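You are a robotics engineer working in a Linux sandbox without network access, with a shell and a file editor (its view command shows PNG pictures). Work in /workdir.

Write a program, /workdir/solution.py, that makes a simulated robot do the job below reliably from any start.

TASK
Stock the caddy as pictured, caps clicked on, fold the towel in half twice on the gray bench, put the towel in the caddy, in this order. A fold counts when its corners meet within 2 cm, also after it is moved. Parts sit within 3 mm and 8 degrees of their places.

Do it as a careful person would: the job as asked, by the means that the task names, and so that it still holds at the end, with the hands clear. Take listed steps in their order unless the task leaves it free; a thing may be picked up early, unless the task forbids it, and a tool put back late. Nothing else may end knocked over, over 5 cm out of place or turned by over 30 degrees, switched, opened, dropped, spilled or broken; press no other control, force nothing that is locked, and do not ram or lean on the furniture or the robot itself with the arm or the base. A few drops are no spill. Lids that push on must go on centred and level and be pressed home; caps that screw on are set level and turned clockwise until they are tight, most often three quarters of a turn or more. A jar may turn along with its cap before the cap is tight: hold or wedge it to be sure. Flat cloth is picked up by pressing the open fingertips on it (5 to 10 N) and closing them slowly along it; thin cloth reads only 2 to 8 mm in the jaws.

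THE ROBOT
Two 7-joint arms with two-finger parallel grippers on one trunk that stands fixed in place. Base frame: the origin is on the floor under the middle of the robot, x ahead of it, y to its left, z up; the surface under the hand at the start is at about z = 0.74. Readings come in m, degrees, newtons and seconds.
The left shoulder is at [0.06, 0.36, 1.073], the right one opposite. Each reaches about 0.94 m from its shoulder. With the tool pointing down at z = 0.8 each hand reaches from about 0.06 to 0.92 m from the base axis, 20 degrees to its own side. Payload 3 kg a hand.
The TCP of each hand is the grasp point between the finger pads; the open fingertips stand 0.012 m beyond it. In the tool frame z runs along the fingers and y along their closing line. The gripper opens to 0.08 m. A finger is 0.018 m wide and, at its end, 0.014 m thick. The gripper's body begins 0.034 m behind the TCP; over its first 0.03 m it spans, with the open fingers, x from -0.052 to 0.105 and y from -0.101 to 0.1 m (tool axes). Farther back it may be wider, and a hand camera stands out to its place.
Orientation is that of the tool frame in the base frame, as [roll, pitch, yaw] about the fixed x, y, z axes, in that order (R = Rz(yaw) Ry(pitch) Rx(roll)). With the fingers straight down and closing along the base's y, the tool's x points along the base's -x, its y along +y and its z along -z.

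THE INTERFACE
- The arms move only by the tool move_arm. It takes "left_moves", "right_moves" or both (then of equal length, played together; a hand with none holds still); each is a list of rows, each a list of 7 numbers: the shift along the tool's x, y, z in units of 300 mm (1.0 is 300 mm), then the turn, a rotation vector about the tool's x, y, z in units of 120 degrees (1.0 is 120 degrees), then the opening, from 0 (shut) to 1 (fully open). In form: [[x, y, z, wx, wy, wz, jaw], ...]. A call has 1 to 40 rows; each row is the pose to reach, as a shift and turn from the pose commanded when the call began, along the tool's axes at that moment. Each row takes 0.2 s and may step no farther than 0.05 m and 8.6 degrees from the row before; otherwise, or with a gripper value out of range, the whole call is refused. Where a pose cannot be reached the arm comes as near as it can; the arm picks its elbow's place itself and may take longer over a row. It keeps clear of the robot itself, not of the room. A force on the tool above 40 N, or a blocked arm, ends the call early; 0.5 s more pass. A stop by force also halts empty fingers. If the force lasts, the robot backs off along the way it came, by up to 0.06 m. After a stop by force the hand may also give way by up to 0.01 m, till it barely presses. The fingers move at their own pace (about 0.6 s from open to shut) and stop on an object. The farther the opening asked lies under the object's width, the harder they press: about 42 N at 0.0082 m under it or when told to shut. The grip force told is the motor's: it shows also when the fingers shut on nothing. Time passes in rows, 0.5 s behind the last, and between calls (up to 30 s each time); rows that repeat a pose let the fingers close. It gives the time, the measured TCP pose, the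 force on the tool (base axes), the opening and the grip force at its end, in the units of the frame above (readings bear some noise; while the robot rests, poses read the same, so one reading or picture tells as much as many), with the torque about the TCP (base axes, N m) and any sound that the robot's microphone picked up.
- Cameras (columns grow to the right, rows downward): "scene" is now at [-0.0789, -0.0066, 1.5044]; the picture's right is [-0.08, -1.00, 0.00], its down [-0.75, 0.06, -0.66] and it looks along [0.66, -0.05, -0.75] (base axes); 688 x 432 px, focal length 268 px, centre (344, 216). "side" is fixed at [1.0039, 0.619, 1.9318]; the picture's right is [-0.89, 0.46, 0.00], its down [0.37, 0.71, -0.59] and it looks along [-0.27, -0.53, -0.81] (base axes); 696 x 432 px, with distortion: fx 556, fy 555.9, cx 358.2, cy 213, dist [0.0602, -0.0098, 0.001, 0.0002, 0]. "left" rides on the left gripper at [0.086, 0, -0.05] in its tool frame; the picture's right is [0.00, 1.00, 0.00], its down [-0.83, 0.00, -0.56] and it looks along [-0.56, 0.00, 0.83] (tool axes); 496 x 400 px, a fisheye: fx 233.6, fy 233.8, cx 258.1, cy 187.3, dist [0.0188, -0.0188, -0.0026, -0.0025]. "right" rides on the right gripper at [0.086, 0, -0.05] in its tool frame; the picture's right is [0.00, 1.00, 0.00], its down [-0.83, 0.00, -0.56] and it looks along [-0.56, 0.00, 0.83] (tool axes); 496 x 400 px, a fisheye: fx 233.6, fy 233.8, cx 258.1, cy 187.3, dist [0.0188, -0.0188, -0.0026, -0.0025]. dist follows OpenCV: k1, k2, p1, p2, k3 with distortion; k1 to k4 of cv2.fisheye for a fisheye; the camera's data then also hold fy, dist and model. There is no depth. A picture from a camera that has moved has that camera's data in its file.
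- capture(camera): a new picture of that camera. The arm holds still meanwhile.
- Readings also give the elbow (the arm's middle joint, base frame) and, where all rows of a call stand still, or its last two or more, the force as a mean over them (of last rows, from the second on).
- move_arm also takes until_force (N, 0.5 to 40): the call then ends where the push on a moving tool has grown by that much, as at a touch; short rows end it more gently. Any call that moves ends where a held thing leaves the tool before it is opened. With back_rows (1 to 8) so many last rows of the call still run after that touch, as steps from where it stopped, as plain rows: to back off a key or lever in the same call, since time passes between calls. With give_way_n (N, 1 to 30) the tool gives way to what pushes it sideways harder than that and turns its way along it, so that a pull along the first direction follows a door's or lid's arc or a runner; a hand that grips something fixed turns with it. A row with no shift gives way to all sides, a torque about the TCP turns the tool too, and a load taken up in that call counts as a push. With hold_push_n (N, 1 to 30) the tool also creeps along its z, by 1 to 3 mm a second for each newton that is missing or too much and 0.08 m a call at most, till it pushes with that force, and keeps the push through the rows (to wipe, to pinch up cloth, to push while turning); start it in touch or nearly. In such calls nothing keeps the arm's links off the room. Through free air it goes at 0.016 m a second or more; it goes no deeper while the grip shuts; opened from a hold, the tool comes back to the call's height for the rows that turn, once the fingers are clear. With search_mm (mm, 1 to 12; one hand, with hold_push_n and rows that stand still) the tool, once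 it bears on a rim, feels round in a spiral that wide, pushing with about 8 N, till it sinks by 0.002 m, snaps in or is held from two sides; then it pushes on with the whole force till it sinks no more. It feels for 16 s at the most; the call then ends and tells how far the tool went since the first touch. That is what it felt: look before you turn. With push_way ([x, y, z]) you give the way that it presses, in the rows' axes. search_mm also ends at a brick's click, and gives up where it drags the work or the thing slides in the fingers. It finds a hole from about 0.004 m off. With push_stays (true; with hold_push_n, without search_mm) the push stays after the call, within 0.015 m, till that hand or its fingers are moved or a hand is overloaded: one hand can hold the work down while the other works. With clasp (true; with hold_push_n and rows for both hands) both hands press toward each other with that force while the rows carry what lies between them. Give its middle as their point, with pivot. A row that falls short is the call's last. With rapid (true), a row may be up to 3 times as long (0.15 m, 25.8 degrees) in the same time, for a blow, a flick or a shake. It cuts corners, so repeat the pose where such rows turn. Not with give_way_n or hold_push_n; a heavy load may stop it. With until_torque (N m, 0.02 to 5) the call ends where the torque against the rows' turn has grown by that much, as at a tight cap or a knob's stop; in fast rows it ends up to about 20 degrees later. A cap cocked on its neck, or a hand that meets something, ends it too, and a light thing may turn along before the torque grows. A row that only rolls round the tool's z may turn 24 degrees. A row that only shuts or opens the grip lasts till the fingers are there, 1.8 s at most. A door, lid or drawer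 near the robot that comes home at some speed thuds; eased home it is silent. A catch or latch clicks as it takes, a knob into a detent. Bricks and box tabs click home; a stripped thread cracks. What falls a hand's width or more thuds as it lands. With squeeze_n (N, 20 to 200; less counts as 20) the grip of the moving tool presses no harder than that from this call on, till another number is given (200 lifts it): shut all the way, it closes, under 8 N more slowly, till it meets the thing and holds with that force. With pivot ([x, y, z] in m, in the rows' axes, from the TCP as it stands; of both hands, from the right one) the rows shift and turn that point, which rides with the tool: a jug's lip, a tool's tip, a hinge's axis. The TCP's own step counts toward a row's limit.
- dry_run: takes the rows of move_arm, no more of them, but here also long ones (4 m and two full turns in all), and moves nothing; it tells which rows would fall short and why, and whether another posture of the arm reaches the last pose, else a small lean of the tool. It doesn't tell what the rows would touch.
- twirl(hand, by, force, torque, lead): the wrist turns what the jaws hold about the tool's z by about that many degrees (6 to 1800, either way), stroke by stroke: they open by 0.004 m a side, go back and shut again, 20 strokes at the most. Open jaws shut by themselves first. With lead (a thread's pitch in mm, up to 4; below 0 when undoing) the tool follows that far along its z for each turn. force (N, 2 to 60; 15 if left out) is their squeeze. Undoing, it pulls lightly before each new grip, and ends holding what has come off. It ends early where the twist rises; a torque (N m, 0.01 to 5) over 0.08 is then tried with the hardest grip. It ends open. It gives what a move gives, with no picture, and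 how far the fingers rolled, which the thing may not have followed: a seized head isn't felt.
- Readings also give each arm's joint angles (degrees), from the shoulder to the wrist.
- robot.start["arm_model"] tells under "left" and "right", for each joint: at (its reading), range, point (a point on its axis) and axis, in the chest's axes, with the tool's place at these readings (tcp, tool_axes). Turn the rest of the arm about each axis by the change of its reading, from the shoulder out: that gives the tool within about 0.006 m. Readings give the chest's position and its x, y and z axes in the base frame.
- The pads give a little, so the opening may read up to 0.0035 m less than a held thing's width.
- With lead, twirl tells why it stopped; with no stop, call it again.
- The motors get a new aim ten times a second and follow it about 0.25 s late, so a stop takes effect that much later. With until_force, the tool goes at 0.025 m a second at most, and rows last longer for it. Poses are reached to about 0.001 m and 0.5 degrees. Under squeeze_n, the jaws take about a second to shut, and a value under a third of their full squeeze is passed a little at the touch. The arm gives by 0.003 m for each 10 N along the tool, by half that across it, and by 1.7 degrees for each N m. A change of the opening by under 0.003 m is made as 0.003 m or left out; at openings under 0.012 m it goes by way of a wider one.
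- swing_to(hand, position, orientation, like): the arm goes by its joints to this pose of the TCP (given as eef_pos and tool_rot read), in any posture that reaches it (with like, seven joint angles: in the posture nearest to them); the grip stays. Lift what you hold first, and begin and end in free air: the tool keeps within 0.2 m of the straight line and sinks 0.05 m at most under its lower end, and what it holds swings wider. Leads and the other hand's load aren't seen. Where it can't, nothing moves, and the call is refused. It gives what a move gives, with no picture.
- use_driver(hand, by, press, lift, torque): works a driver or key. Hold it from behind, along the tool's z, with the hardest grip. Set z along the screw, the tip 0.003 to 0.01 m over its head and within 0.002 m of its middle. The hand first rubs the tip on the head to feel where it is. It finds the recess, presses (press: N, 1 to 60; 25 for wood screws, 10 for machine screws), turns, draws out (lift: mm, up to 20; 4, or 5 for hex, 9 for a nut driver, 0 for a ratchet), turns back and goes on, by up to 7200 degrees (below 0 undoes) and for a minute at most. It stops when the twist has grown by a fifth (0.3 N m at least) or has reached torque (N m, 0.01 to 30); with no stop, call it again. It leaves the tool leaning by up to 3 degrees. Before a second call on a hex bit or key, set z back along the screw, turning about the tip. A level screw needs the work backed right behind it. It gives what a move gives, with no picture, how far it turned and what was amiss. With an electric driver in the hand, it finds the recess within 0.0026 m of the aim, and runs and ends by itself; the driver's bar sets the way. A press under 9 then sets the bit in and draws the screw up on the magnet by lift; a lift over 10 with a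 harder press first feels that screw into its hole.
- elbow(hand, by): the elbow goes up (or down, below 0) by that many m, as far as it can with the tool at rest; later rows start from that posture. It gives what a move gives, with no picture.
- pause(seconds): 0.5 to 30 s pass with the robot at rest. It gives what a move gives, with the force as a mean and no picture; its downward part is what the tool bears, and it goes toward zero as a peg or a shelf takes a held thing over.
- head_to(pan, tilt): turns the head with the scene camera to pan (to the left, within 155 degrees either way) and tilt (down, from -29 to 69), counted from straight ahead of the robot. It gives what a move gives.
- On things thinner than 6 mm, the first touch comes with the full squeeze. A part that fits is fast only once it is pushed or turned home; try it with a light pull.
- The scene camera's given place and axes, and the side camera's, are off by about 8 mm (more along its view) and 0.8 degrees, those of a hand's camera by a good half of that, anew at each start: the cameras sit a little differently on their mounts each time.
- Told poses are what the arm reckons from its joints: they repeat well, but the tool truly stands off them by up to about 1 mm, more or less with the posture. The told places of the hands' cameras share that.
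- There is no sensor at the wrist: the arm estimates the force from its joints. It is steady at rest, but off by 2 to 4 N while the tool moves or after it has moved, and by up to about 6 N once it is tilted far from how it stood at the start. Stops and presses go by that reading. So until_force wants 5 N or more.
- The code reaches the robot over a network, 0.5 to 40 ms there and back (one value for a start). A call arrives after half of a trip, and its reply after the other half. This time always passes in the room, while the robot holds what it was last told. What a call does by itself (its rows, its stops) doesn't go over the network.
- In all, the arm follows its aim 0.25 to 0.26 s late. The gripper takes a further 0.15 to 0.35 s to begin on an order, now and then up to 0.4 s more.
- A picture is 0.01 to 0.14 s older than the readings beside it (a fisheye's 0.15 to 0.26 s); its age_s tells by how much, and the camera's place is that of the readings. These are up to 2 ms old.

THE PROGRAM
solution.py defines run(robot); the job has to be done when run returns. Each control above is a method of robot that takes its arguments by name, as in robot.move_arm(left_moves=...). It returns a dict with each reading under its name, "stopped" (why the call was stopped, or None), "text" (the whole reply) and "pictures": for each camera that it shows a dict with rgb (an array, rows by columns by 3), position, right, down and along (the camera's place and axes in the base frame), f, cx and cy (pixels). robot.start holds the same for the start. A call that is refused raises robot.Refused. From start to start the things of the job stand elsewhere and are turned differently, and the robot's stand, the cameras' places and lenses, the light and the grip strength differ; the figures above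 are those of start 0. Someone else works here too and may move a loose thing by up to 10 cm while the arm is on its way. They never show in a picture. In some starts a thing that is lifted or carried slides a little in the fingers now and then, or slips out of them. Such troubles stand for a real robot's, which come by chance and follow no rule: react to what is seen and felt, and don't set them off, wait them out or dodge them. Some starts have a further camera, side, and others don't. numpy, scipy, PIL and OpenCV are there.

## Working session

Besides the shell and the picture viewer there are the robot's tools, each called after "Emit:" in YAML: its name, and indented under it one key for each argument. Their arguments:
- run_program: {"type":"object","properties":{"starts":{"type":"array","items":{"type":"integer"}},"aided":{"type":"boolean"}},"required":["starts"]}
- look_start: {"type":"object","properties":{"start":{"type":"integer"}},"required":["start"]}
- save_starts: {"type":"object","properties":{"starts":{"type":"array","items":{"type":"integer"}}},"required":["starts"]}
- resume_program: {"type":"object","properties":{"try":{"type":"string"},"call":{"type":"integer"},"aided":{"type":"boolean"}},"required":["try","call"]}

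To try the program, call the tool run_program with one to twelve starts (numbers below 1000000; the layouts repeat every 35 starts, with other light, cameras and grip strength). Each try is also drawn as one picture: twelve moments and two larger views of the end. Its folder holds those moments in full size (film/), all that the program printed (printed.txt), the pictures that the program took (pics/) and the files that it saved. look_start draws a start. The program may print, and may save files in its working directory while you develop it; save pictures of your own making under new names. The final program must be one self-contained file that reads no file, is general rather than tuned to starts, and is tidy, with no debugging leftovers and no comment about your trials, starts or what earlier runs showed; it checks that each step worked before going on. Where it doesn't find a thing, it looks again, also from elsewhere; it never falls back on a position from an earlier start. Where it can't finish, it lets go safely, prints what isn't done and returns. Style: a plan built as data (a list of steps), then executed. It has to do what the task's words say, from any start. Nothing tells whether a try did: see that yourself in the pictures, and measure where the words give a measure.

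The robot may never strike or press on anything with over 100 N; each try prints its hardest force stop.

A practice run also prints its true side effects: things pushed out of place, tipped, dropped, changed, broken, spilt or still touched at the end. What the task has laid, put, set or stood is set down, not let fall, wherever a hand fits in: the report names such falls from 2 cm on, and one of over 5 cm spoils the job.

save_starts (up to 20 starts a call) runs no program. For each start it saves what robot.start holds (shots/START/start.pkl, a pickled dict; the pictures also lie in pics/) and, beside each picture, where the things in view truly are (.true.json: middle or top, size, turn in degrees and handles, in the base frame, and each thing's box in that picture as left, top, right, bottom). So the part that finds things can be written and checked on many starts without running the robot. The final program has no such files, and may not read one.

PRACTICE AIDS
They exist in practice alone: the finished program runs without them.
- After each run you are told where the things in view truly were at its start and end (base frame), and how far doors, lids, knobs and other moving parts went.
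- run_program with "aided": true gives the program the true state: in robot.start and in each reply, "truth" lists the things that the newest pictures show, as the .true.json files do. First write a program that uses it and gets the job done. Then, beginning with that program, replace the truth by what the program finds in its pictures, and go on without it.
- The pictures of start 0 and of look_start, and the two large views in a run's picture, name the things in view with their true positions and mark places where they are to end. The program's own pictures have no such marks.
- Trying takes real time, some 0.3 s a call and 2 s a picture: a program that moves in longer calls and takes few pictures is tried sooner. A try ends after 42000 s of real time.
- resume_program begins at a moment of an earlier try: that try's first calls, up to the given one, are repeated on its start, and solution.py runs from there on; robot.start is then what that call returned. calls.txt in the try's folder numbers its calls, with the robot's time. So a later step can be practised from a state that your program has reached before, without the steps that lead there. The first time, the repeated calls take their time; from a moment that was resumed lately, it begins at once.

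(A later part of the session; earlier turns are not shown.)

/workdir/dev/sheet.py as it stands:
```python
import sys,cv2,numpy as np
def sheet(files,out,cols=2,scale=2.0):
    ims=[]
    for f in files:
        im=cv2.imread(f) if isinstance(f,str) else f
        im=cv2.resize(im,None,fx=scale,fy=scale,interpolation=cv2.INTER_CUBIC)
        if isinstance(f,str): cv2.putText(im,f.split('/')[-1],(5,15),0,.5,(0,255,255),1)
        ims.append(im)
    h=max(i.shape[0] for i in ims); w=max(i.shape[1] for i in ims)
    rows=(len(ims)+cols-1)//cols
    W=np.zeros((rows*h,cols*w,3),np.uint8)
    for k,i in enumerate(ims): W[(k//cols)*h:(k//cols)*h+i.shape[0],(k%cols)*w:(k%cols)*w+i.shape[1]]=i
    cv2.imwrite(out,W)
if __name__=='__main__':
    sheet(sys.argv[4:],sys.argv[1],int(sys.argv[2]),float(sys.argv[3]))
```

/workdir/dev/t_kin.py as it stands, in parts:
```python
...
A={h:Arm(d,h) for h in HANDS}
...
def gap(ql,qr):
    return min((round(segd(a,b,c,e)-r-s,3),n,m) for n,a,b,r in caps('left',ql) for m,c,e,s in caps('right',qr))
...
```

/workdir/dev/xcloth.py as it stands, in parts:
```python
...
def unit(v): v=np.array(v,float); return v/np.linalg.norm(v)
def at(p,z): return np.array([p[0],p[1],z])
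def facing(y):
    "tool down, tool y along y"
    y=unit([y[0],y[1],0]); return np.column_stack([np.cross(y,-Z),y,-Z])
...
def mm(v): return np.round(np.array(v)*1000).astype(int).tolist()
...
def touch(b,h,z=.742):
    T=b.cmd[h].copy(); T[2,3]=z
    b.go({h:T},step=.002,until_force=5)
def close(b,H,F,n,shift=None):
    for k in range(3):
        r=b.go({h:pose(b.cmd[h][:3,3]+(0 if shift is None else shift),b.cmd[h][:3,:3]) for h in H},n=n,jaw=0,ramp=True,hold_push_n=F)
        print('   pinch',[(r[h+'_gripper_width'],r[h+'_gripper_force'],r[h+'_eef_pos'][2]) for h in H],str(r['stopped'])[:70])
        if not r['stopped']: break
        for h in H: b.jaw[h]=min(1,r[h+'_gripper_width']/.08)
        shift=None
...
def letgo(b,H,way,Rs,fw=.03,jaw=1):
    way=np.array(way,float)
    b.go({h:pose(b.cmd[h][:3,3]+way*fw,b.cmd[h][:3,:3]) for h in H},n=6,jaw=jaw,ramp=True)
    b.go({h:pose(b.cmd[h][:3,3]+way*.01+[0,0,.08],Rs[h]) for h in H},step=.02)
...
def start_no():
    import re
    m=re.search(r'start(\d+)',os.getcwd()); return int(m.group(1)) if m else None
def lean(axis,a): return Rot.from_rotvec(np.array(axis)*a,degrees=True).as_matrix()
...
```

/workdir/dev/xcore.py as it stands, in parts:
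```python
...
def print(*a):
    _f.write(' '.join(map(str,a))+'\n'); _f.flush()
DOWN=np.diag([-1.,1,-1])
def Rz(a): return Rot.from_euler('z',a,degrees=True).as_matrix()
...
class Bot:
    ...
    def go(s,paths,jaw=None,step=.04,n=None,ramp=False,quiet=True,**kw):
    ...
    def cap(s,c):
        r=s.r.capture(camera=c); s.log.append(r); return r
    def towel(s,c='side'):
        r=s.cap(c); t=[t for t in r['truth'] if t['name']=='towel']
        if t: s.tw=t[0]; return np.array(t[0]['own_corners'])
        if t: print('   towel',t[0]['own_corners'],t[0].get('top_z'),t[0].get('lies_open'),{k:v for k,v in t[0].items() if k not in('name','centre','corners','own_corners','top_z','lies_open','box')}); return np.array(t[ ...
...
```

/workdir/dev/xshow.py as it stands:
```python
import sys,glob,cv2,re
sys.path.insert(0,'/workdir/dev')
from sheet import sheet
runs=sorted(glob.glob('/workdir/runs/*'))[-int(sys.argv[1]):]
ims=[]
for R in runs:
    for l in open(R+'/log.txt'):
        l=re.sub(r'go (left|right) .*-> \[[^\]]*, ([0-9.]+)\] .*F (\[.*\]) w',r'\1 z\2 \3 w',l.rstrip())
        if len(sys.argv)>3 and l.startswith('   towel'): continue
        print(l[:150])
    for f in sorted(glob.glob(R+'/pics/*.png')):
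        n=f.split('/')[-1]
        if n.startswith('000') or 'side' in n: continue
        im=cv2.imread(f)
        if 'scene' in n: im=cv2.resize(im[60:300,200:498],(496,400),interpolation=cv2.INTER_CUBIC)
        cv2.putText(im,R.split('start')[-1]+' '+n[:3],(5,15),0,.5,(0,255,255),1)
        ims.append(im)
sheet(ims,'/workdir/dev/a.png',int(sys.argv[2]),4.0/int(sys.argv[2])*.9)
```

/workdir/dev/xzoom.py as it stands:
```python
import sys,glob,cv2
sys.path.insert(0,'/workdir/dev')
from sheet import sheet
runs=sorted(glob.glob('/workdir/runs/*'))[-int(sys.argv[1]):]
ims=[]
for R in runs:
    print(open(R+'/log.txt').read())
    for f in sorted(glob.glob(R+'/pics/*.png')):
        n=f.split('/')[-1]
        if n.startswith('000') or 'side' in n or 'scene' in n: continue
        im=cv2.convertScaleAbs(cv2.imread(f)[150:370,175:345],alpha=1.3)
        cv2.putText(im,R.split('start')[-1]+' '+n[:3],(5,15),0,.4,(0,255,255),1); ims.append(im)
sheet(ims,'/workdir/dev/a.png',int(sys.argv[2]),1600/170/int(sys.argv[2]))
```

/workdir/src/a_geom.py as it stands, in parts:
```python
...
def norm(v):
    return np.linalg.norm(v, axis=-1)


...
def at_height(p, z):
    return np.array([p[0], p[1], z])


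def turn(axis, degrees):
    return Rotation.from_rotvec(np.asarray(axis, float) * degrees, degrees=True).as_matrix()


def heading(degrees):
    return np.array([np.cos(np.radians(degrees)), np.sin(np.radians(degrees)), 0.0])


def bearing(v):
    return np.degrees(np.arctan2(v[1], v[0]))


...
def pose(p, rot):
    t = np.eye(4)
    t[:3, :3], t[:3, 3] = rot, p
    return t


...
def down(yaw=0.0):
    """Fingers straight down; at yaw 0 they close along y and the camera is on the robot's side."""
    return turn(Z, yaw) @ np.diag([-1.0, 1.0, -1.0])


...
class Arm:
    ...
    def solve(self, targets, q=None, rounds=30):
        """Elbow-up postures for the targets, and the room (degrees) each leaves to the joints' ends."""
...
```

```bash
cd /workdir; python3 dev/xshow.py 4 4
```

```text
P 126 {'dx': 0.06, 'k': 0.5}
   pinch [(0.0021, 24.3, 0.754), (0.0021, 24.0, 0.7544)] None
   moved [20, 23, -21, -23] 0.76
   f1 03 [2, 7] 12 [-4, 3] 01 [1, 343] 32 [-5, 339] max 346 top 0.757 0.53
   touch z 0.7552
   epinch 0.0035 24.2 0.755 [-1.9, 2.1, 9.8] None
   moved [-34, 8, 6, -28] 0.774
   mid [[1, -170, 73], [3, 8, 0], [3, 6, 0], [2, -167, 101]] 0.0035
   held 03 [2, 9] 12 [-4, 4] 01 [1, 39] 32 [-5, 34] max 60 top 0.792 0.27
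   f2 03 [4, 24] 12 [-4, 5] 01 [-3, 14] 32 [-11, -5] max 29 top 0.783 0.27
P 161 {'dx': 0.035, 'k': 1.15, 'tilt': 30, 'zend': 0.778}
   pinch [(0.0022, 28.7, 0.7537), (0.0022, 29.0, 0.7534)] None
   moved [20, 22, -21, -22] 0.761
   f1 03 [2, 7] 12 [-5, 5] 01 [2, 343] 32 [-5, 341] max 348 top 0.757 0.53
   touch z 0.7538
   epinch 0.0037 28.9 0.7538 [1.0, 0.6, 10.2] None
   moved [-9, 10, 9, -21] 0.773
   mid [[-31, -140, 168], [1, 14, 0], [1, 13, 0], [-13, -160, 189]] 0.0034
   held 03 [-16, 28] 12 [-5, 6] 01 [-29, 56] 32 [-18, 34] max 79 top 0.798 0.25
   f2 03 [-1, 6] 12 [-5, 7] 01 [-16, -31] 32 [-20, -30] max 40 top 0.785 0.27
P 56 {'dx': 0.06, 'k': 0.9}
   pinch [(0.0021, 41.0, 0.7538), (0.0021, 41.2, 0.7537)] None
   moved [20, 22, -20, -22] 0.758
   f1 03 [-2, 9] 12 [-4, 6] 01 [-2, 343] 32 [-4, 340] max 349 top 0.757 0.54
   touch z 0.7539
   epinch 0.0041 8.4 0.7539 [-2.4, 3.2, 10.7] None
   moved [-38, 9, 7, -26] 0.774
   mid [[2, -174, 124], [3, 9, 0], [3, 7, -1], [1, -170, 155]] 0.0036
   held 03 [-2, 11] 12 [-4, 8] 01 [0, 35] 32 [-2, 32] max 57 top 0.791 0.27
   f2 03 [6, 31] 12 [-4, 8] 01 [-9, 4] 32 [-19, -19] max 35 top 0.778 0.27
P 91 {'dx': 0.035, 'k': 0.9}
   pinch [(0.0022, 27.2, 0.7537), (0.0022, 27.5, 0.7539)] None
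   moved [20, 23, -20, -23] 0.759
   f1 03 [1, 9] 12 [-5, 5] 01 [10, 343] 32 [4, 339] max 348 top 0.757 0.54
   touch z 0.7545
   epinch 0.0032 17.4 0.7544 [2.0, 4.9, 8.1] None
   moved [-24, 6, 5, -11] 0.764
   mid [[-32, -151, 145], [0, 6, 0], [-1, 5, 0], [-19, -142, 145]] 0.0031
   held 03 [-9, -1] 12 [-5, 6] 01 [-23, 55] 32 [-19, 62] max 80 top 0.79 0.26
   f2 03 [-4, 5] 12 [-5, 6] 01 [-7, -15] 32 [-8, -14] max 20 top 0.79 0.27
```

View /workdir/dev/a.png

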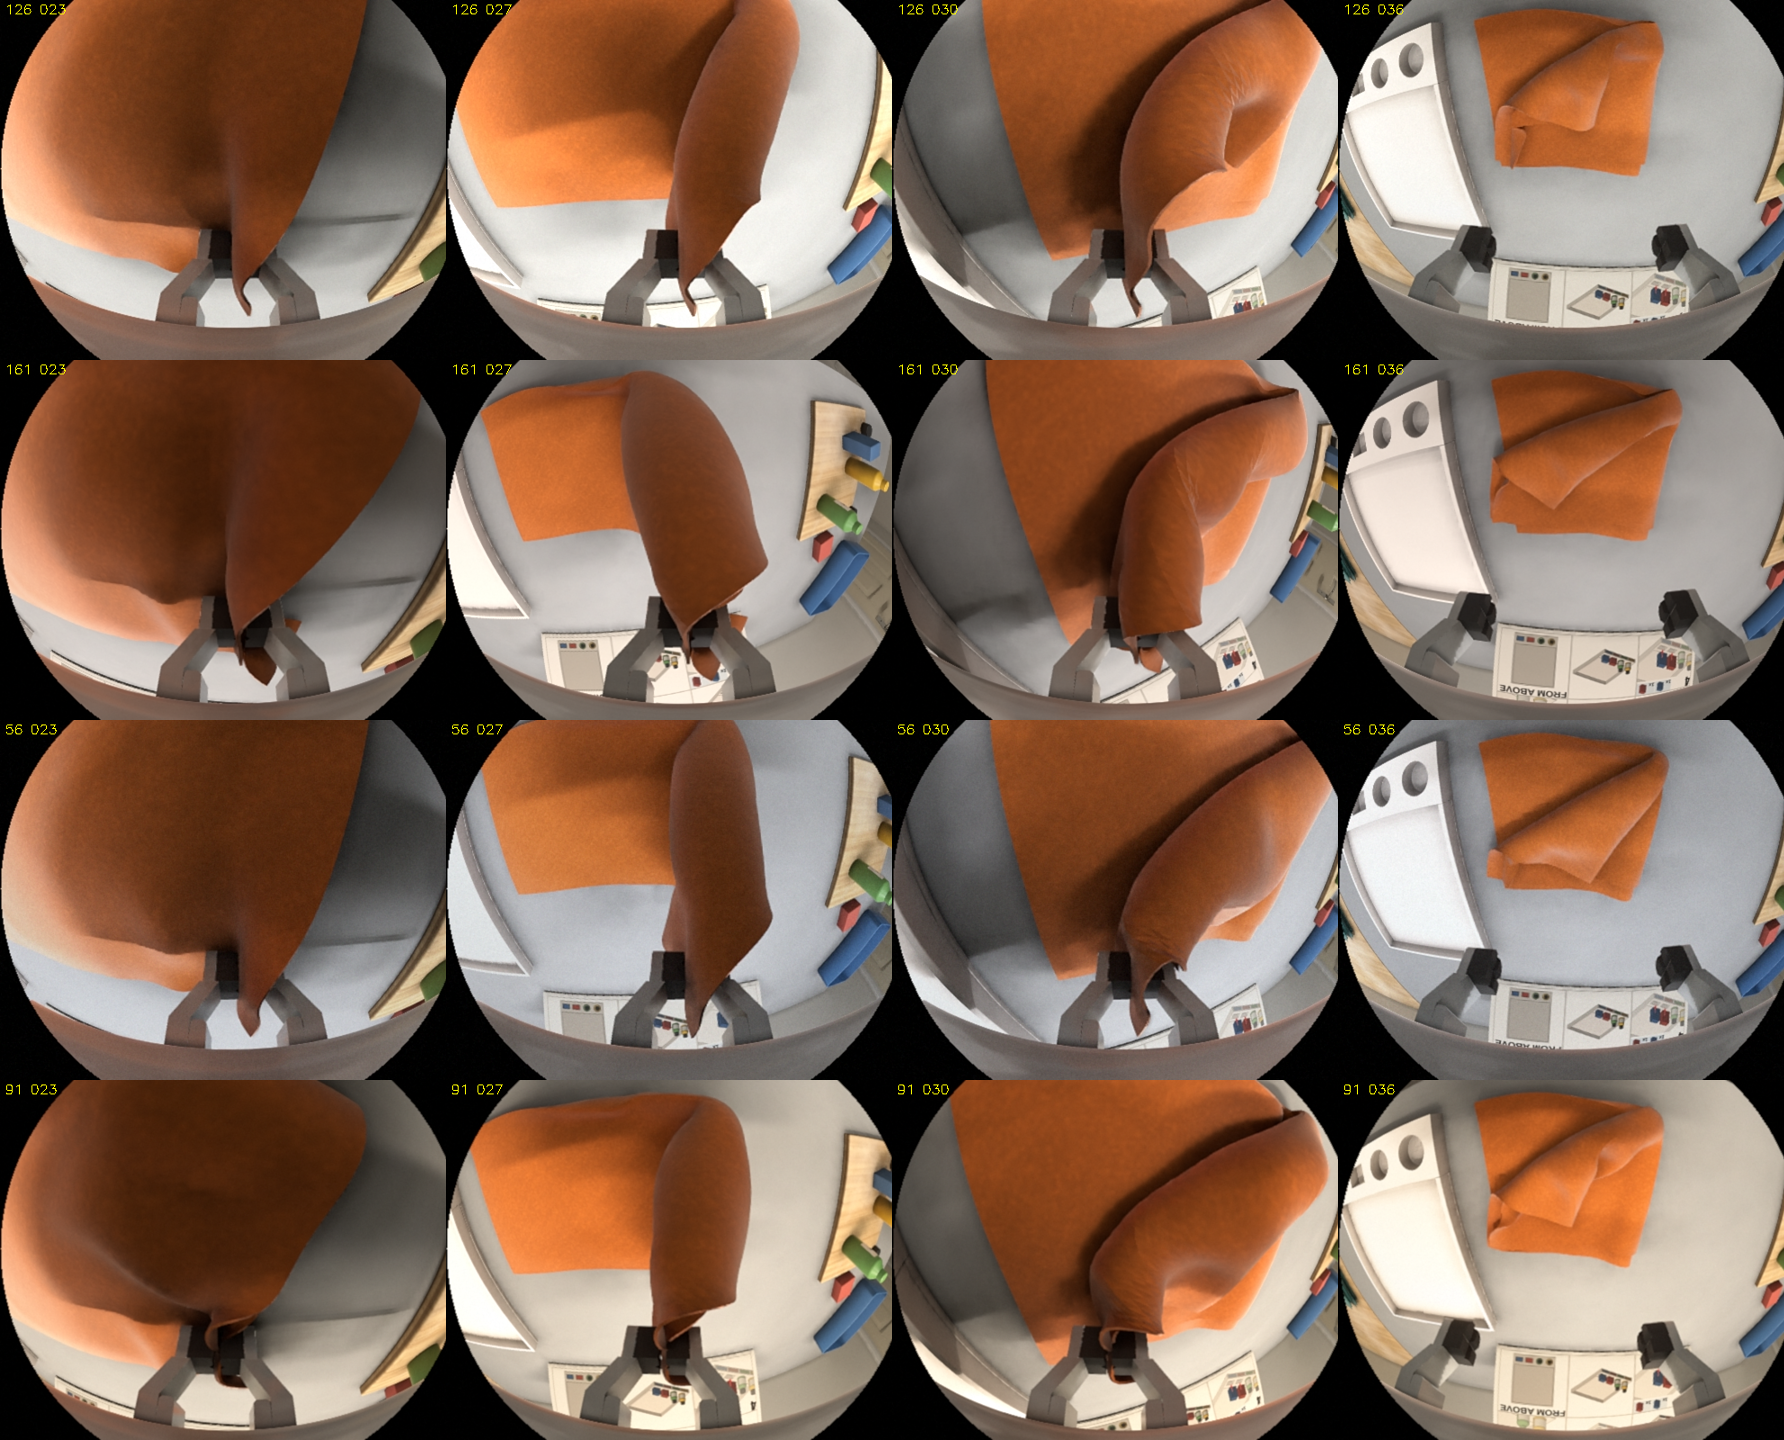

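```bash
cd /workdir; cat > dev/t_scan.py <<'E'
import sys; sys.path.insert(0,'/workdir/dev')
from t_kin import *
L=[(0.467,-0.27),(0.467,-0.07),(0.567,-0.27),(0.567,-0.07),(0.667,-0.171),(0.667,-0.07)]
def cam(d): return down(bearing(-d))   # camera on side d
def ev(TL,TR):
    ql,rl=A['left'].solve(TL); qr,rr=A['right'].solve(TR)
    return min(gap(a,b)[0] for a,b in zip(ql,qr)),rl.min(),rr.min()
def f1(c,th,sp):
    e=heading(th);u=heading(th+90);way=e*sp;TL=[];TR=[]
    for d,z,t in[(-.16,.925,0),(0,.81,12),(.11,.775,15)]:
        R=turn(np.cross(Z,way),t)
        TL.append(pose(at_height(c+way*d+u*.121,z),R@cam(u)));TR.append(pose(at_height(c+way*d-u*.121,z),R@cam(-u)))
    return ev(TL,TR)
def f2(c,th,s,a=14,w=.125):
    e=heading(th);u=heading(th+90)*s;TL=[];TR=[]
    for d,z,t in[(.145,.754,0),(0,.86,10),(-.13,.775,20),(-.17,.80,20)]:
        R=turn(np.cross(Z,-u),t)
        TL.append(pose(at_height(c+u*d-e*w/2,z),R@turn(np.cross(Z,e),-a)@cam(-e)));TR.append(pose(at_height(c+u*d+e*w/2,z),R@turn(np.cross(Z,e),a)@cam(e)))
    return ev(TL,TR)
for th in(-30,-45,-60,-75,-90):
  for name,f,k in[('f1 spineL',f1,-1),('f1 spineR',f1,1),('f2 far->near',f2,1),('f2 near->far',f2,-1)]:
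    o=[f(np.array([tx-.025,ty,0]),th,k) for tx,ty in L]
    print(th,name.ljust(13),' | '.join('%4d %4d %4d'%(g*1000,l,r) for g,l,r in o))
E
python3 dev/t_scan.py
```

```text
-30 f1 spineL       72  -33    4 |  140   20   15 |  120  -99    5 |  129   18   25 |  127 -117   30 |  118  -70   36
-30 f1 spineR       99  -40  -16 |  103   16    5 |   99 -105    0 |  104    9   16 |  106 -123   21 |  104  -77   30
-30 f2 far->near    18    9   -1 |   19   24    6 |    9  -22    8 |   14   34   17 |    2   28    7 |    4   45  -33
-30 f2 near->far    10   38   24 |   21   30   25 |    2   27   41 |   19   44  -27 |    2   38  -65 |   13   50 -105
-45 f1 spineL      117  -68    5 |  123   25   14 |  124 -131   16 |   95  -15   27 |  112 -144   32 |   90  -93   40
-45 f1 spineR       96  -75  -12 |   98   22   12 |   96 -138    2 |   96  -23   23 |  100 -150   25 |   88 -100   36
-45 f2 far->near     7   44   -4 |   18   29    1 |   16   36    9 |   18   40   17 |   12   43   10 |   17   49  -26
-45 f2 near->far    17   45   16 |   25   32   20 |   15   39   33 |   21   37  -23 |   20   43  -72 |   18   44 -105
-60 f1 spineL      111  -95    3 |   68   32   13 |  101 -156   16 |   61  -32   28 |   81 -162   36 |   66 -107   43
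-60 f1 spineR       74 -102   -5 |   88   31   14 |   83 -161    8 |   81  -39   28 |   81 -167   33 |   65 -113   45
-60 f2 far->near    13   50   -8 |   19   31   -2 |   20   39    6 |   20   43   14 |   18   34   21 |   23   43  -10
-60 f2 near->far    22   49   11 |   25   26   17 |   23   36   26 |   18   32   -7 |   18    9  -67 |   19   34  -94
-75 f1 spineL       77 -113    1 |   51   30    5 |   75 -171   15 |   52  -39   22 |   63 -170   37 |   50 -111   40
-75 f1 spineR       39 -120    1 |   59   26   15 |   52 -176   16 |   66  -46   27 |   42 -175   36 |   40 -117   43
-75 f2 far->near    20   44  -14 |   27   20   -9 |   18   28    2 |   33   22    4 |   25    2   22 |   40   27   18
-75 f2 near->far    31   42    9 |   24   23   18 |   24  -21   20 |   18   31   23 |   18  -57  -51 |   25  -22  -71
-90 f1 spineL       60 -122   -3 |   51   29    0 |   50 -176   12 |   36  -37   15 |   10 -168   29 |    1 -105   33
-90 f1 spineR       -3 -128    2 |   15   25   15 |   10 -181   15 |   20  -43   24 |   -4 -173   34 |    5 -111   38
-90 f2 far->near    18   36  -20 |   37    7   -9 |   20  -19   -2 |   50   13    2 |   44  -42    9 |   55    5   12
-90 f2 near->far    38   -4    8 |   56   22    7 |   23  -80   18 |   48   19   20 |   23 -111  -23 |   25  -73  -37
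```

```bash
cd /workdir; sed -i 's|runs=sorted(glob.glob(./workdir/runs/\*.))\[-int(sys.argv\[1\]):\]|runs=sorted(glob.glob("/workdir/runs/"+sys.argv[1]+"_*")) if len(sys.argv[1])==3 else sorted(glob.glob("/workdir/runs/*"))[-int(sys.argv[1]):]|' dev/xshow.py dev/xzoom.py; python3 dev/xshow.py 018 4; python3 dev/t_kin.py | head -3
```

```text
P 126 {'reach': 0.062, 'w': 0.08}
   pinch [(0.0021, 24.1, 0.7539), (0.0021, 24.0, 0.7544)] None
   moved [18, 23, -20, -23] 0.759
   f1 03 [2, 7] 12 [-4, 5] 01 [3, 343] 32 [-3, 341] max 348 top 0.757 0.53
   touch z 0.7545
   epinch 0.0073 16.1 0.7547 [-0.6, 2.7, 8.9] None
   moved [-32, 3, 3, -12] 0.779
   mid [[-35, -143, 99], [2, -3, 0], [2, -3, 0], [-37, -122, 95]] 0.0066
   held 03 [-27, 52] 12 [-4, 5] 01 [-28, 84] 32 [-5, 37] max 99 top 0.804 0.25
   f2 03 [3, 48] 12 [-4, 5] 01 [-10, 16] 32 [-17, -27] max 59 top 0.778 0.27
P 56 {}
   pinch [(0.0021, 40.8, 0.7539), (0.0021, 41.2, 0.7537)] None
   moved [21, 22, -21, -22] 0.76
   f1 03 [0, 8] 12 [-5, 7] 01 [-2, 343] 32 [-7, 342] max 350 top 0.759 0.54
   touch z 0.7538
   epinch 0.0034 12.6 0.7541 [-1.6, 3.6, 8.9] None
   moved [2, 7, 8, 4] 0.766
   mid [[-62, -127, 79], [-1, 7, 0], [-1, 8, 0], [-44, -121, 72]] 0.0029
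   held 03 [-17, 6] 12 [-5, 6] 01 [-50, 88] 32 [-38, 88] max 114 top 0.786 0.26
   f2 03 [5, 32] 12 [-5, 6] 01 [4, 5] 32 [-6, -21] max 33 top 0.784 0.28
P 91 {'tip': 3}
   pinch [(0.0022, 27.0, 0.7538), (0.0022, 26.8, 0.7539)] None
   moved [20, 22, -20, -23] 0.759
   f1 03 [1, 10] 12 [-5, 4] 01 [3, 343] 32 [-3, 337] max 347 top 0.757 0.53
   touch z 0.755
   epinch 0.0031 19.5 0.7545 [-0.1, 3.9, 9.9] None
   moved [-3, 7, 7, 2] 0.768
   mid [[-44, -121, 93], [-1, 6, 0], [-1, 6, 0], [-44, -122, 98]] 0.0029
   held 03 [-1, 0] 12 [-5, 4] 01 [-17, 18] 32 [-21, 22] max 57 top 0.791 0.27
   f2 03 [8, 25] 12 [-5, 4] 01 [-5, 5] 32 [-18, -16] max 26 top 0.783 0.28
016/55 (np.float64(-0.01), 'w7', 'fore2')
016/125 (np.float64(0.059), 'w6', 'w7')
016/90 (np.float64(-0.011), 'w7', 'fore2')
```

View /workdir/dev/a.png

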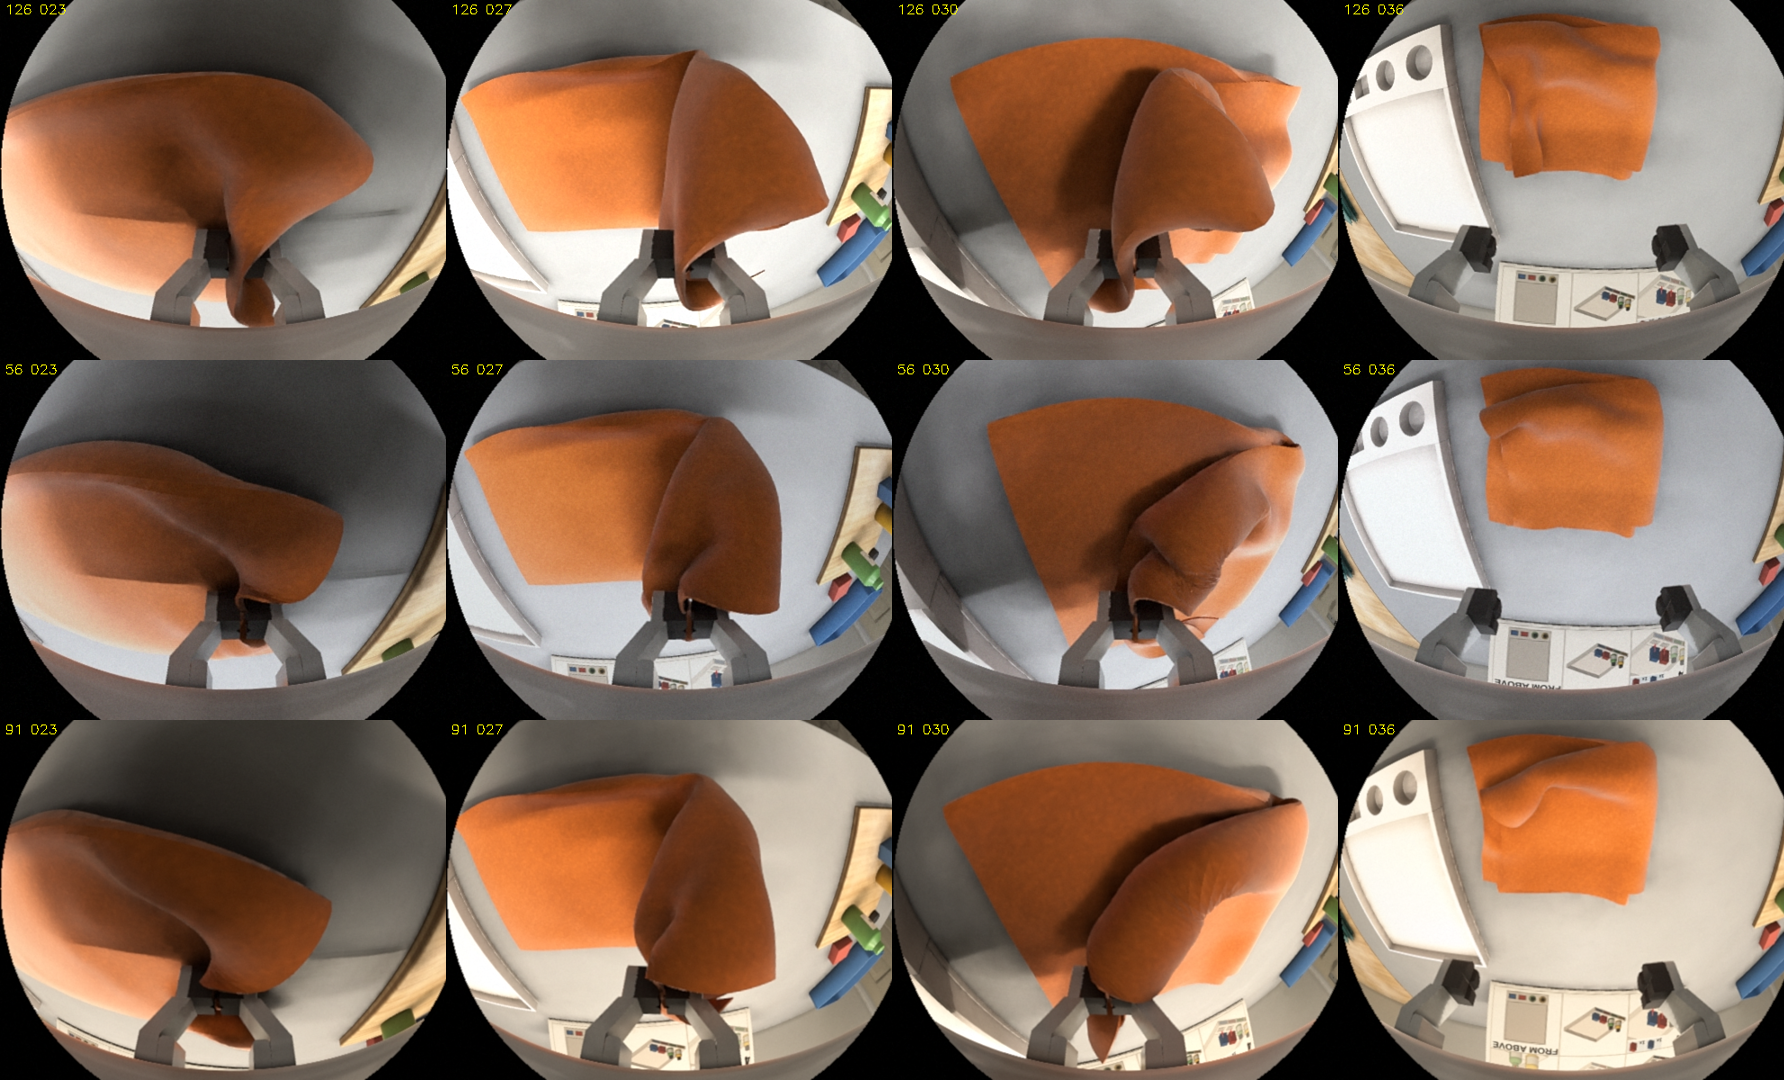

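```bash
cd /workdir; cat > dev/t_scan.py <<'E'
import sys,json,glob; sys.path.insert(0,'/workdir/dev')
from t_kin import *
m=[]
for n in range(35):
    t=json.load(open(glob.glob(f'/workdir/shots/{n}/pics/*side*.true.json' )[0] if glob.glob(f'/workdir/shots/{n}/pics/*side*.true.json') else glob.glob(f'/workdir/shots/{n}/pics/*scene*.true.json')[0]))['things']
    d={o['name']:o for o in t}
    if 'care goods board' in d: m.append([*(np.array(d['care goods board']['centre'])-d['towel']['centre'])[:2],d['care goods board']['yaw'],*d['care goods board']['size']])
print(np.min(m,0),np.max(m,0))
L=[(0.467,-0.27),(0.467,-0.07),(0.567,-0.27),(0.567,-0.07),(0.667,-0.171),(0.667,-0.07)]
def cam(d): return down(bearing(-d))   # camera on side d
def ev(TL,TR):
    ql,rl=A['left'].solve(TL); qr,rr=A['right'].solve(TR)
    return min(gap(a,b)[0] for a,b in zip(ql,qr)),rl.min(),rr.min()
def f1(c,th,sp,ccw,t0=20):
    e=heading(th);u=heading(th+90)*(-1 if ccw else 1);way=e*sp;TL=[];TR=[]
    for d,z,t in[(-.13,.925,t0),(0,.81,t0),(.11,.775,15)]:
        R=turn(np.cross(Z,way),t)
        TL.append(pose(at_height(c+way*d+u*.121,z),R@cam(u)));TR.append(pose(at_height(c+way*d-u*.121,z),R@cam(-u)))
    return ev(TL,TR)
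def f2(c,th,s,a=17,w=.125):
    e=heading(th);u=heading(th+90)*s;TL=[];TR=[]
    for d,z,t in[(.135,.754,0),(0,.86,10),(-.13,.775,20),(-.17,.80,20)]:
        R=turn(np.cross(Z,-u),t)
        TL.append(pose(at_height(c+u*d-e*w/2,z),R@turn(np.cross(Z,e),-a)@cam(-e)));TR.append(pose(at_height(c+u*d+e*w/2,z),R@turn(np.cross(Z,e),a)@cam(e)))
    return ev(TL,TR)
for th,off,ccw in((-45,(-.03,.045),0),(-60,(-.02,.07),0),(-90,(-.035,.10),1),(-90,(-.035,.04),1),(-105,(-.025,.10),1)):
  for name,f,k in[('f1 spineL',f1,(-1,ccw)),('f1 spineR',f1,(1,ccw)),('f2 far->near',f2,(1,)),('f2 near->far',f2,(-1,))]:
    o=[f(np.array([tx+off[0],ty+off[1],0]),th,*k) for tx,ty in L]
    print(th,name.ljust(13),' | '.join('%4d %4d %4d'%(g*1000,l,r) for g,l,r in o))
E
python3 dev/t_scan.py
```

```text
[  -0.074    0.298 -104.       0.16     0.24     0.012] [ -0.032   0.345 -71.      0.16    0.24    0.012]
-45 f1 spineL      146   35    6 |  107   21   18 |  134  -10   16 |   85   33   32 |  103  -30   34 |   80   23   45
-45 f1 spineR       86  -41   -3 |  104   37   17 |   89 -106   13 |  109   10   29 |   90 -123   36 |   87  -76   45
-45 f2 far->near     7   35   -1 |   17   22    7 |   41   44   11 |   29   33   21 |   39   47    2 |   41   46  -34
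-45 f2 near->far    41   46   17 |   45   22   24 |   41   47   32 |   43   28  -41 |   44   45  -85 |   41   35 -121
-60 f1 spineL       94   36    5 |   53   30   19 |   87  -28   21 |   53   45   34 |   70  -47   43 |   58    2   52
-60 f1 spineR       61  -56    1 |  103   43   23 |   72 -119   16 |   91   -3   36 |   66 -133   41 |   71  -83   53
-60 f2 far->near    42   40   -4 |   16   20    3 |   43   47   11 |   27   20   20 |   42   41    3 |   49   25  -31
-60 f2 near->far    47   36   14 |   44   15   25 |   45   41   26 |   41   23  -39 |   41   30  -90 |   44   32 -122
-90 f1 spineL      -23   30   40 |   -1    4   42 |  -38   43   51 |  -20   26  -10 |  -57   46  -26 |  -44   39  -80
-90 f1 spineR        5   43    0 |  -10   14   23 |    5   25    9 |  -31   27   29 |  -55   41   24 |  -45   43  -21
-90 f2 far->near    41   15  -27 |   23   -9   -1 |   46   19   -6 |   40    1    6 |   59   17    8 |   54   10   14
-90 f2 near->far    57   28   12 |   67   11   16 |   44  -15   22 |   71   22   29 |   33  -61  -25 |   10  -33  -48
-90 f1 spineL      -23   36   38 |   -9   12   50 |  -36   45   51 |  -28   31   29 |  -61   50    9 |  -52   43  -47
-90 f1 spineR        3   11   -5 |   -4   22   14 |    5  -29    4 |  -25   35   22 |  -37   11   19 |  -62   47   16
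-90 f2 far->near    41   23  -16 |   33   -1   -9 |   42   26   -3 |   44    6    1 |   61   -2    7 |   55   14   10
-90 f2 near->far    59   31    9 |   67   16   11 |   46  -45   20 |   71   29   22 |   44  -82  -15 |   21  -48  -33
-105 f1 spineL       -7   36   37 |   26   18   40 |  -19   47   47 |   13   29  -22 |  -18   53  -46 |   -3   45  -95
-105 f1 spineR       11   43    2 |    5   14   29 |   -8   44   16 |   -7   29   39 |  -34   49   26 |  -13   45  -22
-105 f2 far->near    46   10  -21 |   36   -8    7 |   45   16   -6 |   58    4   11 |   58  -25   10 |   79   17   19
-105 f2 near->far    66    7    0 |   66   22   15 |   70  -75   13 |   77   14   25 |   26 -113   19 |   47  -80   -4
```

```bash
cd /workdir; cat >> dev/xcloth.py <<'E'
def hd(a): return np.array([np.cos(np.radians(a)),np.sin(np.radians(a)),0])
def cam(d): return Rz(np.degrees(np.arctan2(-d[1],-d[0])))@DOWN
def rel(C,c,u,e): return [mm([(p-c)@u,(p-c)@e]) for p in C]
def gaps2(b,tag,u,e,c=None):
    C=b.towel()
    d=lambda i,j:mm([(C[i]-C[j])@u,(C[i]-C[j])@e])
    mx=max(np.linalg.norm(C[i]-C[j]) for i,j in itertools.combinations(range(4),2))
    print('  ',tag,'03',d(0,3),'12',d(1,2),'01',d(0,1),'32',d(3,2),'max',round(mx*1000),'z',mm(C[:,2]-.74),'top',b.tw['top_z'],'' if c is None else rel(C[:2],c,u,e))
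    return C
def fold1r(b,th=-45,off=(-.02,.02),w=.045,F=6,iy=.05,t0=20,tilt=15,zend=.775,d0=-.13,d1=.08,fw=.03):
    H=('left','right'); sg={'left':1,'right':-1}
    C=b.towel('side'); c=C.mean(0)
    ey=unit(C[0]+C[3]-C[1]-C[2]); ex=np.cross(ey,Z)
    P={h:c+ey*sg[h]*(.171-iy) for h in H}; R={h:facing(ex*sg[h]) for h in H}
    b.go({h:[pose(at(P[h],.92),R[h]),pose(at(P[h],.76),R[h])] for h in H},jaw=w/.08)
    for h in H: touch(b,h)
    close(b,H,F,14)
    b.go({h:pose(at(P[h],.935),R[h]) for h in H},step=.02)
    e=hd(th);u=hd(th+90);way=-e; c2=c+[*off,0]
    def pair(p,z,a,t):
        v=hd(a); return {h:pose(at(p+v*sg[h]*(.171-iy),z),lean(v,-t)@cam(v*sg[h])) for h in H}
    K=[pair(c+(c2+way*d0-c)*s,.935-.01*s,90+th*s,t0*s) for s in np.linspace(0,1,7)[1:]]
    b.go({h:[k[h] for k in K] for h in H},step=.025)
    K=[]
    for s in np.linspace(0,1,13)[1:]:
        q=min(1,s*(d1-d0)/(d1-d0-.04)); K.append(pair(c2+way*(d0+(d1-d0)*s),.925+(zend-.925)*q,90+th,t0+(tilt-t0)*q))
    b.go({h:[k[h] for k in K] for h in H},step=.025)
    letgo(b,H,way,{h:cam(u*sg[h]) for h in H},fw); C=gaps2(b,'f1',u,e,c2)
    return C
def fold2d(b,C,reach=.041,w=.056,F=10,tip=2,k=.7,tilt=10,zend=.772,short=.04,a=17,i0=.022,i1=.022,W=.163,rj=1,back=0):
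    H=('left','right')
    u=unit((C[0]+C[3]-C[1]-C[2])*[1,1,0]); e=np.cross(u,Z)
    A=(C[0]+C[3])/2; B=(C[1]+C[2])/2
    off={'right':-e*i0,'left':-e*(W-i1)}
    R={'right':lean(u,a)@cam(e),'left':lean(u,-a)@cam(-e)}
    ax=np.cross(Z,u); Rt={h:lean(ax,tip)@R[h] for h in H}
    P={h:A+off[h]-u*(reach-w/2) for h in H}
    b.go({'left':pose(at(P['left']-e*.12,.93),cam(-e)),'right':pose(at(P['right']+e*.06-u*.1,.93),cam(e))},jaw=w/.08)
    b.go({h:[pose(at(P[h]+(off[h]+e*W/2)*.3,.84),Rt[h]),pose(at(P[h],.775),Rt[h])] for h in H})
    for h in H: touch(b,h)
    print('   touch',[b.last[h+'_eef_pos'][2] for h in H],b.last['left_joint angles'],b.last['right_joint angles'])
    Q={h:A+off[h]-u*(reach-.002) for h in H}
    for n in range(3):
        r=b.go({h:pose(at(Q[h],b.cmd[h][2,3]),Rt[h]) for h in H},n=14,jaw=0,ramp=True,hold_push_n=F)
        print('   epinch',[(r[h+'_gripper_width'],r[h+'_eef_pos'][2]) for h in H],str(r['stopped'])[:70])
        if not r['stopped']: break
        for h in H: b.jaw[h]=min(1,r[h+'_gripper_width']/.08)
    print('   moved',mm((b.towel()-C)@u)); b.cap('right'); b.cap('left')
    L=(A-u*(reach-.002)-B-u*short)@u; z0={h:b.cmd[h][2,3] for h in H}
    path={h:[pose(at(Q[h]-u*L/2*(1-np.cos(t)),z0[h]+(zend-z0[h])*t/np.pi+k*L/2*np.sin(t)),lean(ax,-tilt*t/np.pi)@R[h]) for t in np.linspace(0,np.pi,17)[1:]] for h in H}
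    b.go(path,step=.02); gaps2(b,'held',u,e); b.cap('right')
    b.go({h:pose(b.cmd[h][:3,3]+u*back,b.cmd[h][:3,:3]) for h in H},n=8,jaw=rj,ramp=True); gaps2(b,'open',u,e); b.cap('right')
    b.go({h:pose(b.cmd[h][:3,3]-u*.01+Z*.08,R[h]) for h in H},step=.015); C=gaps2(b,'f2',u,e)
    m=C.mean(0)+u*.083-e*.083
    b.go({'left':pose(at(m-e*.25+u*.1,.98),cam(-e))})
    b.go({'right':pose(at(m-e*.03,.90),cam(e))},jaw=1); b.cap('right')
    return C,u,e
E
cat dev/xcore.py dev/xcloth.py > solution.py; cat >> solution.py <<'E'
def run(robot):
    b=Bot(robot); s=start_no()
    p={56:dict(),91:dict(i0=.035,i1=.018),126:dict(i0=.014,tilt=25,zend=.776)}[s]
    print('P',s,p)
    C=fold1r(b); fold2d(b,C,**p)
E
```

```text
(no output)
```

Emit:
run_program:
  starts: [56,91,126]
  aided: true

```text
start 56: the program ran to its end; ended at 57 s after 30 calls; force stops 0; side effects: none; picture: runs/020_start56/film.png
truly, at the start (base frame, m): polish bottle middle [0.456, 0.285, 0.795], turned -171.0 degrees; cleaner bottle middle [0.526, 0.227, 0.795], turned -155.0 degrees; red buffing block middle [0.635, 0.286, 0.752], turned 112.0 degrees; blue buffing block middle [0.41, 0.26, 0.782], turned 111.0 degrees; black bottle cap middle [0.555, 0.343, 0.76], turned 122.0 degrees; black bottle cap middle [0.38, 0.314, 0.76], turned 120.0 degrees; towel middle [0.517, -0.071, 0.741], its own corners [[0.343, 0.109, 0.741], [0.342, -0.233, 0.741], [0.683, -0.243, 0.741], [0.684, 0.1, 0.741]], 100% lying open; gray bench top [0.697, -0.07, 0.74], turned 90.0 degrees; caddy top [0.531, -0.4, 0.746], turned -90.0 degrees; care goods board middle [0.472, 0.258, 0.746], turned -81.0 degrees; caddy middle [0.502, -0.4, 0.752], turned -90.0 degrees; towel tub middle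 [0.767, 0.415, 0.77], turned -107.0 degrees; care kit leaflet middle [0.855, -0.105, 0.873], turned -97.0 degrees
truly, at the end (base frame, m): polish bottle middle [0.456, 0.285, 0.795], turned -171.0 degrees; cleaner bottle middle [0.526, 0.227, 0.795], turned -155.0 degrees; red buffing block middle [0.635, 0.286, 0.752], turned 112.0 degrees; blue buffing block middle [0.41, 0.26, 0.782], turned 111.0 degrees; black bottle cap middle [0.38, 0.314, 0.76], turned 120.0 degrees; towel middle [0.409, -0.105, 0.746], its own corners [[0.448, -0.16, 0.761], [0.427, -0.209, 0.741], [0.427, -0.215, 0.743], [0.401, -0.225, 0.741]], 28% lying open; gray bench top [0.697, -0.07, 0.74], turned 90.0 degrees; caddy top [0.531, -0.4, 0.746], turned -90.0 degrees; care goods board middle [0.472, 0.258, 0.746], turned -81.0 degrees; caddy middle [0.502, -0.4, 0.752], turned -90.0 degrees

start 91: the program ran to its end; ended at 62 s after 30 calls; force stops 0; side effects: none; picture: runs/020_start91/film.png
truly, at the start (base frame, m): polish bottle middle [0.456, 0.285, 0.795], turned -171.0 degrees; cleaner bottle middle [0.526, 0.227, 0.795], turned -155.0 degrees; red buffing block middle [0.635, 0.286, 0.752], turned 112.0 degrees; blue buffing block middle [0.41, 0.26, 0.782], turned 111.0 degrees; black bottle cap middle [0.555, 0.343, 0.76], turned 122.0 degrees; black bottle cap middle [0.38, 0.314, 0.76], turned 120.0 degrees; towel middle [0.517, -0.071, 0.741], its own corners [[0.343, 0.109, 0.741], [0.342, -0.233, 0.741], [0.683, -0.243, 0.741], [0.684, 0.1, 0.741]], 100% lying open; gray bench top [0.697, -0.07, 0.74], turned 90.0 degrees; caddy top [0.531, -0.4, 0.746], turned -90.0 degrees; care goods board middle [0.472, 0.258, 0.746],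 turned -81.0 degrees; caddy middle [0.502, -0.4, 0.752], turned -90.0 degrees; towel tub middle [0.767, 0.415, 0.77], turned -107.0 degrees; care kit leaflet middle [0.855, -0.105, 0.873], turned -97.0 degrees
truly, at the end (base frame, m): polish bottle middle [0.456, 0.285, 0.795], turned -171.0 degrees; cleaner bottle middle [0.526, 0.227, 0.795], turned -155.0 degrees; red buffing block middle [0.635, 0.286, 0.752], turned 112.0 degrees; blue buffing block middle [0.41, 0.26, 0.782], turned 111.0 degrees; black bottle cap middle [0.38, 0.314, 0.76], turned 120.0 degrees; towel middle [0.419, -0.102, 0.746], its own corners [[0.412, -0.212, 0.757], [0.424, -0.209, 0.741], [0.423, -0.216, 0.742], [0.407, -0.217, 0.743]], 27% lying open; gray bench top [0.697, -0.07, 0.74], turned 90.0 degrees; caddy top [0.531, -0.4, 0.746], turned -90.0 degrees; care goods board middle [0.472, 0.258, 0.746], turned -81.0 degrees; caddy middle [0.502, -0.4, 0.752], turned -90.0 degrees

start 126: the program ran to its end; ended at 75 s after 30 calls; force stops 0; side effects: none; picture: runs/020_start126/film.png
truly, at the start (base frame, m): polish bottle middle [0.456, 0.285, 0.795], turned -171.0 degrees; cleaner bottle middle [0.526, 0.227, 0.795], turned -155.0 degrees; red buffing block middle [0.635, 0.286, 0.752], turned 112.0 degrees; blue buffing block middle [0.41, 0.26, 0.782], turned 111.0 degrees; black bottle cap middle [0.555, 0.343, 0.76], turned 122.0 degrees; black bottle cap middle [0.38, 0.314, 0.76], turned 120.0 degrees; towel middle [0.517, -0.071, 0.741], its own corners [[0.343, 0.109, 0.741], [0.342, -0.233, 0.741], [0.683, -0.243, 0.741], [0.684, 0.1, 0.741]], 100% lying open; gray bench top [0.697, -0.07, 0.74], turned 90.0 degrees; caddy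 top [0.531, -0.4, 0.746], turned -90.0 degrees; care goods board middle [0.472, 0.258, 0.746], turned -81.0 degrees; caddy middle [0.502, -0.4, 0.752], turned -90.0 degrees; towel tub middle [0.767, 0.415, 0.77], turned -107.0 degrees; care kit leaflet middle [0.855, -0.105, 0.873], turned -97.0 degrees
truly, at the end (base frame, m): polish bottle middle [0.456, 0.285, 0.795], turned -171.0 degrees; cleaner bottle middle [0.526, 0.227, 0.795], turned -155.0 degrees; red buffing block middle [0.635, 0.286, 0.752], turned 112.0 degrees; blue buffing block middle [0.41, 0.26, 0.782], turned 111.0 degrees; black bottle cap middle [0.555, 0.343, 0.76], turned 122.0 degrees; black bottle cap middle [0.38, 0.314, 0.76], turned 120.0 degrees; towel middle [0.392, -0.12, 0.746], its own corners [[0.407, -0.222, 0.768], [0.412, -0.225, 0.741], [0.411, -0.23, 0.743], [0.385, -0.225, 0.755]], 27% lying open; gray bench top [0.697, -0.07, 0.74], turned 90.0 degrees; caddy top [0.531, -0.4, 0.746], turned -90.0 degrees; care goods board middle [0.472, 0.258, 0.746], turned -81.0 degrees; caddy middle [0.502, -0.4, 0.752], turned -90.0 degrees
```

```bash
cd /workdir; python3 dev/xshow.py 3 5
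```

```text
P 126 {'i0': 0.014, 'tilt': 25, 'zend': 0.776}
   pinch [(0.0021, 24.3, 0.754), (0.0021, 24.0, 0.7544)] None
   f1 03 [7, 6] 12 [4, -4] 01 [343, 2] 32 [339, -7] max 346 z [1, 1, 3, 3] top 0.757 [[174, 67], [-168, 65]]
   touch [0.7559, 0.7569] [8.9, 35.0, 15.2, 134.0, 1.2, -2.8, -25.3] [2.7, 63.4, 36.8, 80.2, -22.0, 52.9, -96.2]
   epinch [(0.0038, 0.7563), (0.0032, 0.7569)] None
   moved [-40, 10, 8, -32]
   held 03 [8, 11] 12 [4, -3] 01 [33, -5] 32 [29, -19] max 45 z [16, 1, 3, 32] top 0.783
   open 03 [46, 14] 12 [5, -3] 01 [50, -9] 32 [9, -26] max 59 z [7, 0, 1, 42] top 0.785
   f2 03 [18, 13] 12 [4, -3] 01 [-1, -6] 32 [-15, -22] max 30 z [27, 1, 3, 15] top 0.769
P 56 {}
   pinch [(0.0021, 41.3, 0.7539), (0.0021, 41.1, 0.7536)] None
   f1 03 [7, 3] 12 [4, -5] 01 [343, -2] 32 [339, -10] max 347 z [1, 1, 3, 3] top 0.757 [[174, 66], [-168, 68]]
   touch [0.7561, 0.7559] [9.3, 34.8, 15.2, 134.0, 3.2, -2.4, -26.3] [5.4, 61.9, 33.9, 80.8, -18.2, 52.1, -98.2]
   epinch [(0.0038, 0.7564), (0.0034, 0.7561)] None
   moved [-36, 8, 6, -30]
   held 03 [7, 0] 12 [4, -4] 01 [35, 0] 32 [32, -4] max 53 z [13, 1, 3, 45] top 0.785
   open 03 [62, 1] 12 [4, -4] 01 [48, -18] 32 [-9, -23] max 65 z [22, 1, 3, 41] top 0.789
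   f2 03 [79, -11] 12 [4, -4] 01 [50, -19] 32 [-25, -12] max 83 z [21, 1, 3, 1] top 0.774
P 91 {'i0': 0.035, 'i1': 0.018}
   pinch [(0.0022, 27.3, 0.7537), (0.0022, 26.8, 0.7539)] None
   f1 03 [11, 0] 12 [6, -4] 01 [342, -1] 32 [337, -6] max 348 z [1, 1, 3, 3] top 0.757 [[174, 66], [-168, 67]]
   touch [0.7559, 0.756] [8.5, 34.8, 15.3, 134.5, -1.1, -3.0, -23.1] [3.7, 62.2, 36.6, 82.7, -21.3, 51.2, -95.3]
   epinch [(0.0112, 0.7557), (0.0031, 0.7563)] None
   moved [-36, 6, 6, -28]
   held 03 [25, 10] 12 [6, -4] 01 [40, 2] 32 [20, -13] max 52 z [18, 1, 2, 48] top 0.788
   open 03 [11, 2] 12 [6, -4] 01 [-1, -6] 32 [-7, -11] max 24 z [24, 1, 3, 19] top 0.774
   f2 03 [7, 0] 12 [6, -4] 01 [-11, -6] 32 [-12, -11] max 20 z [17, 1, 2, 3] top 0.774
```

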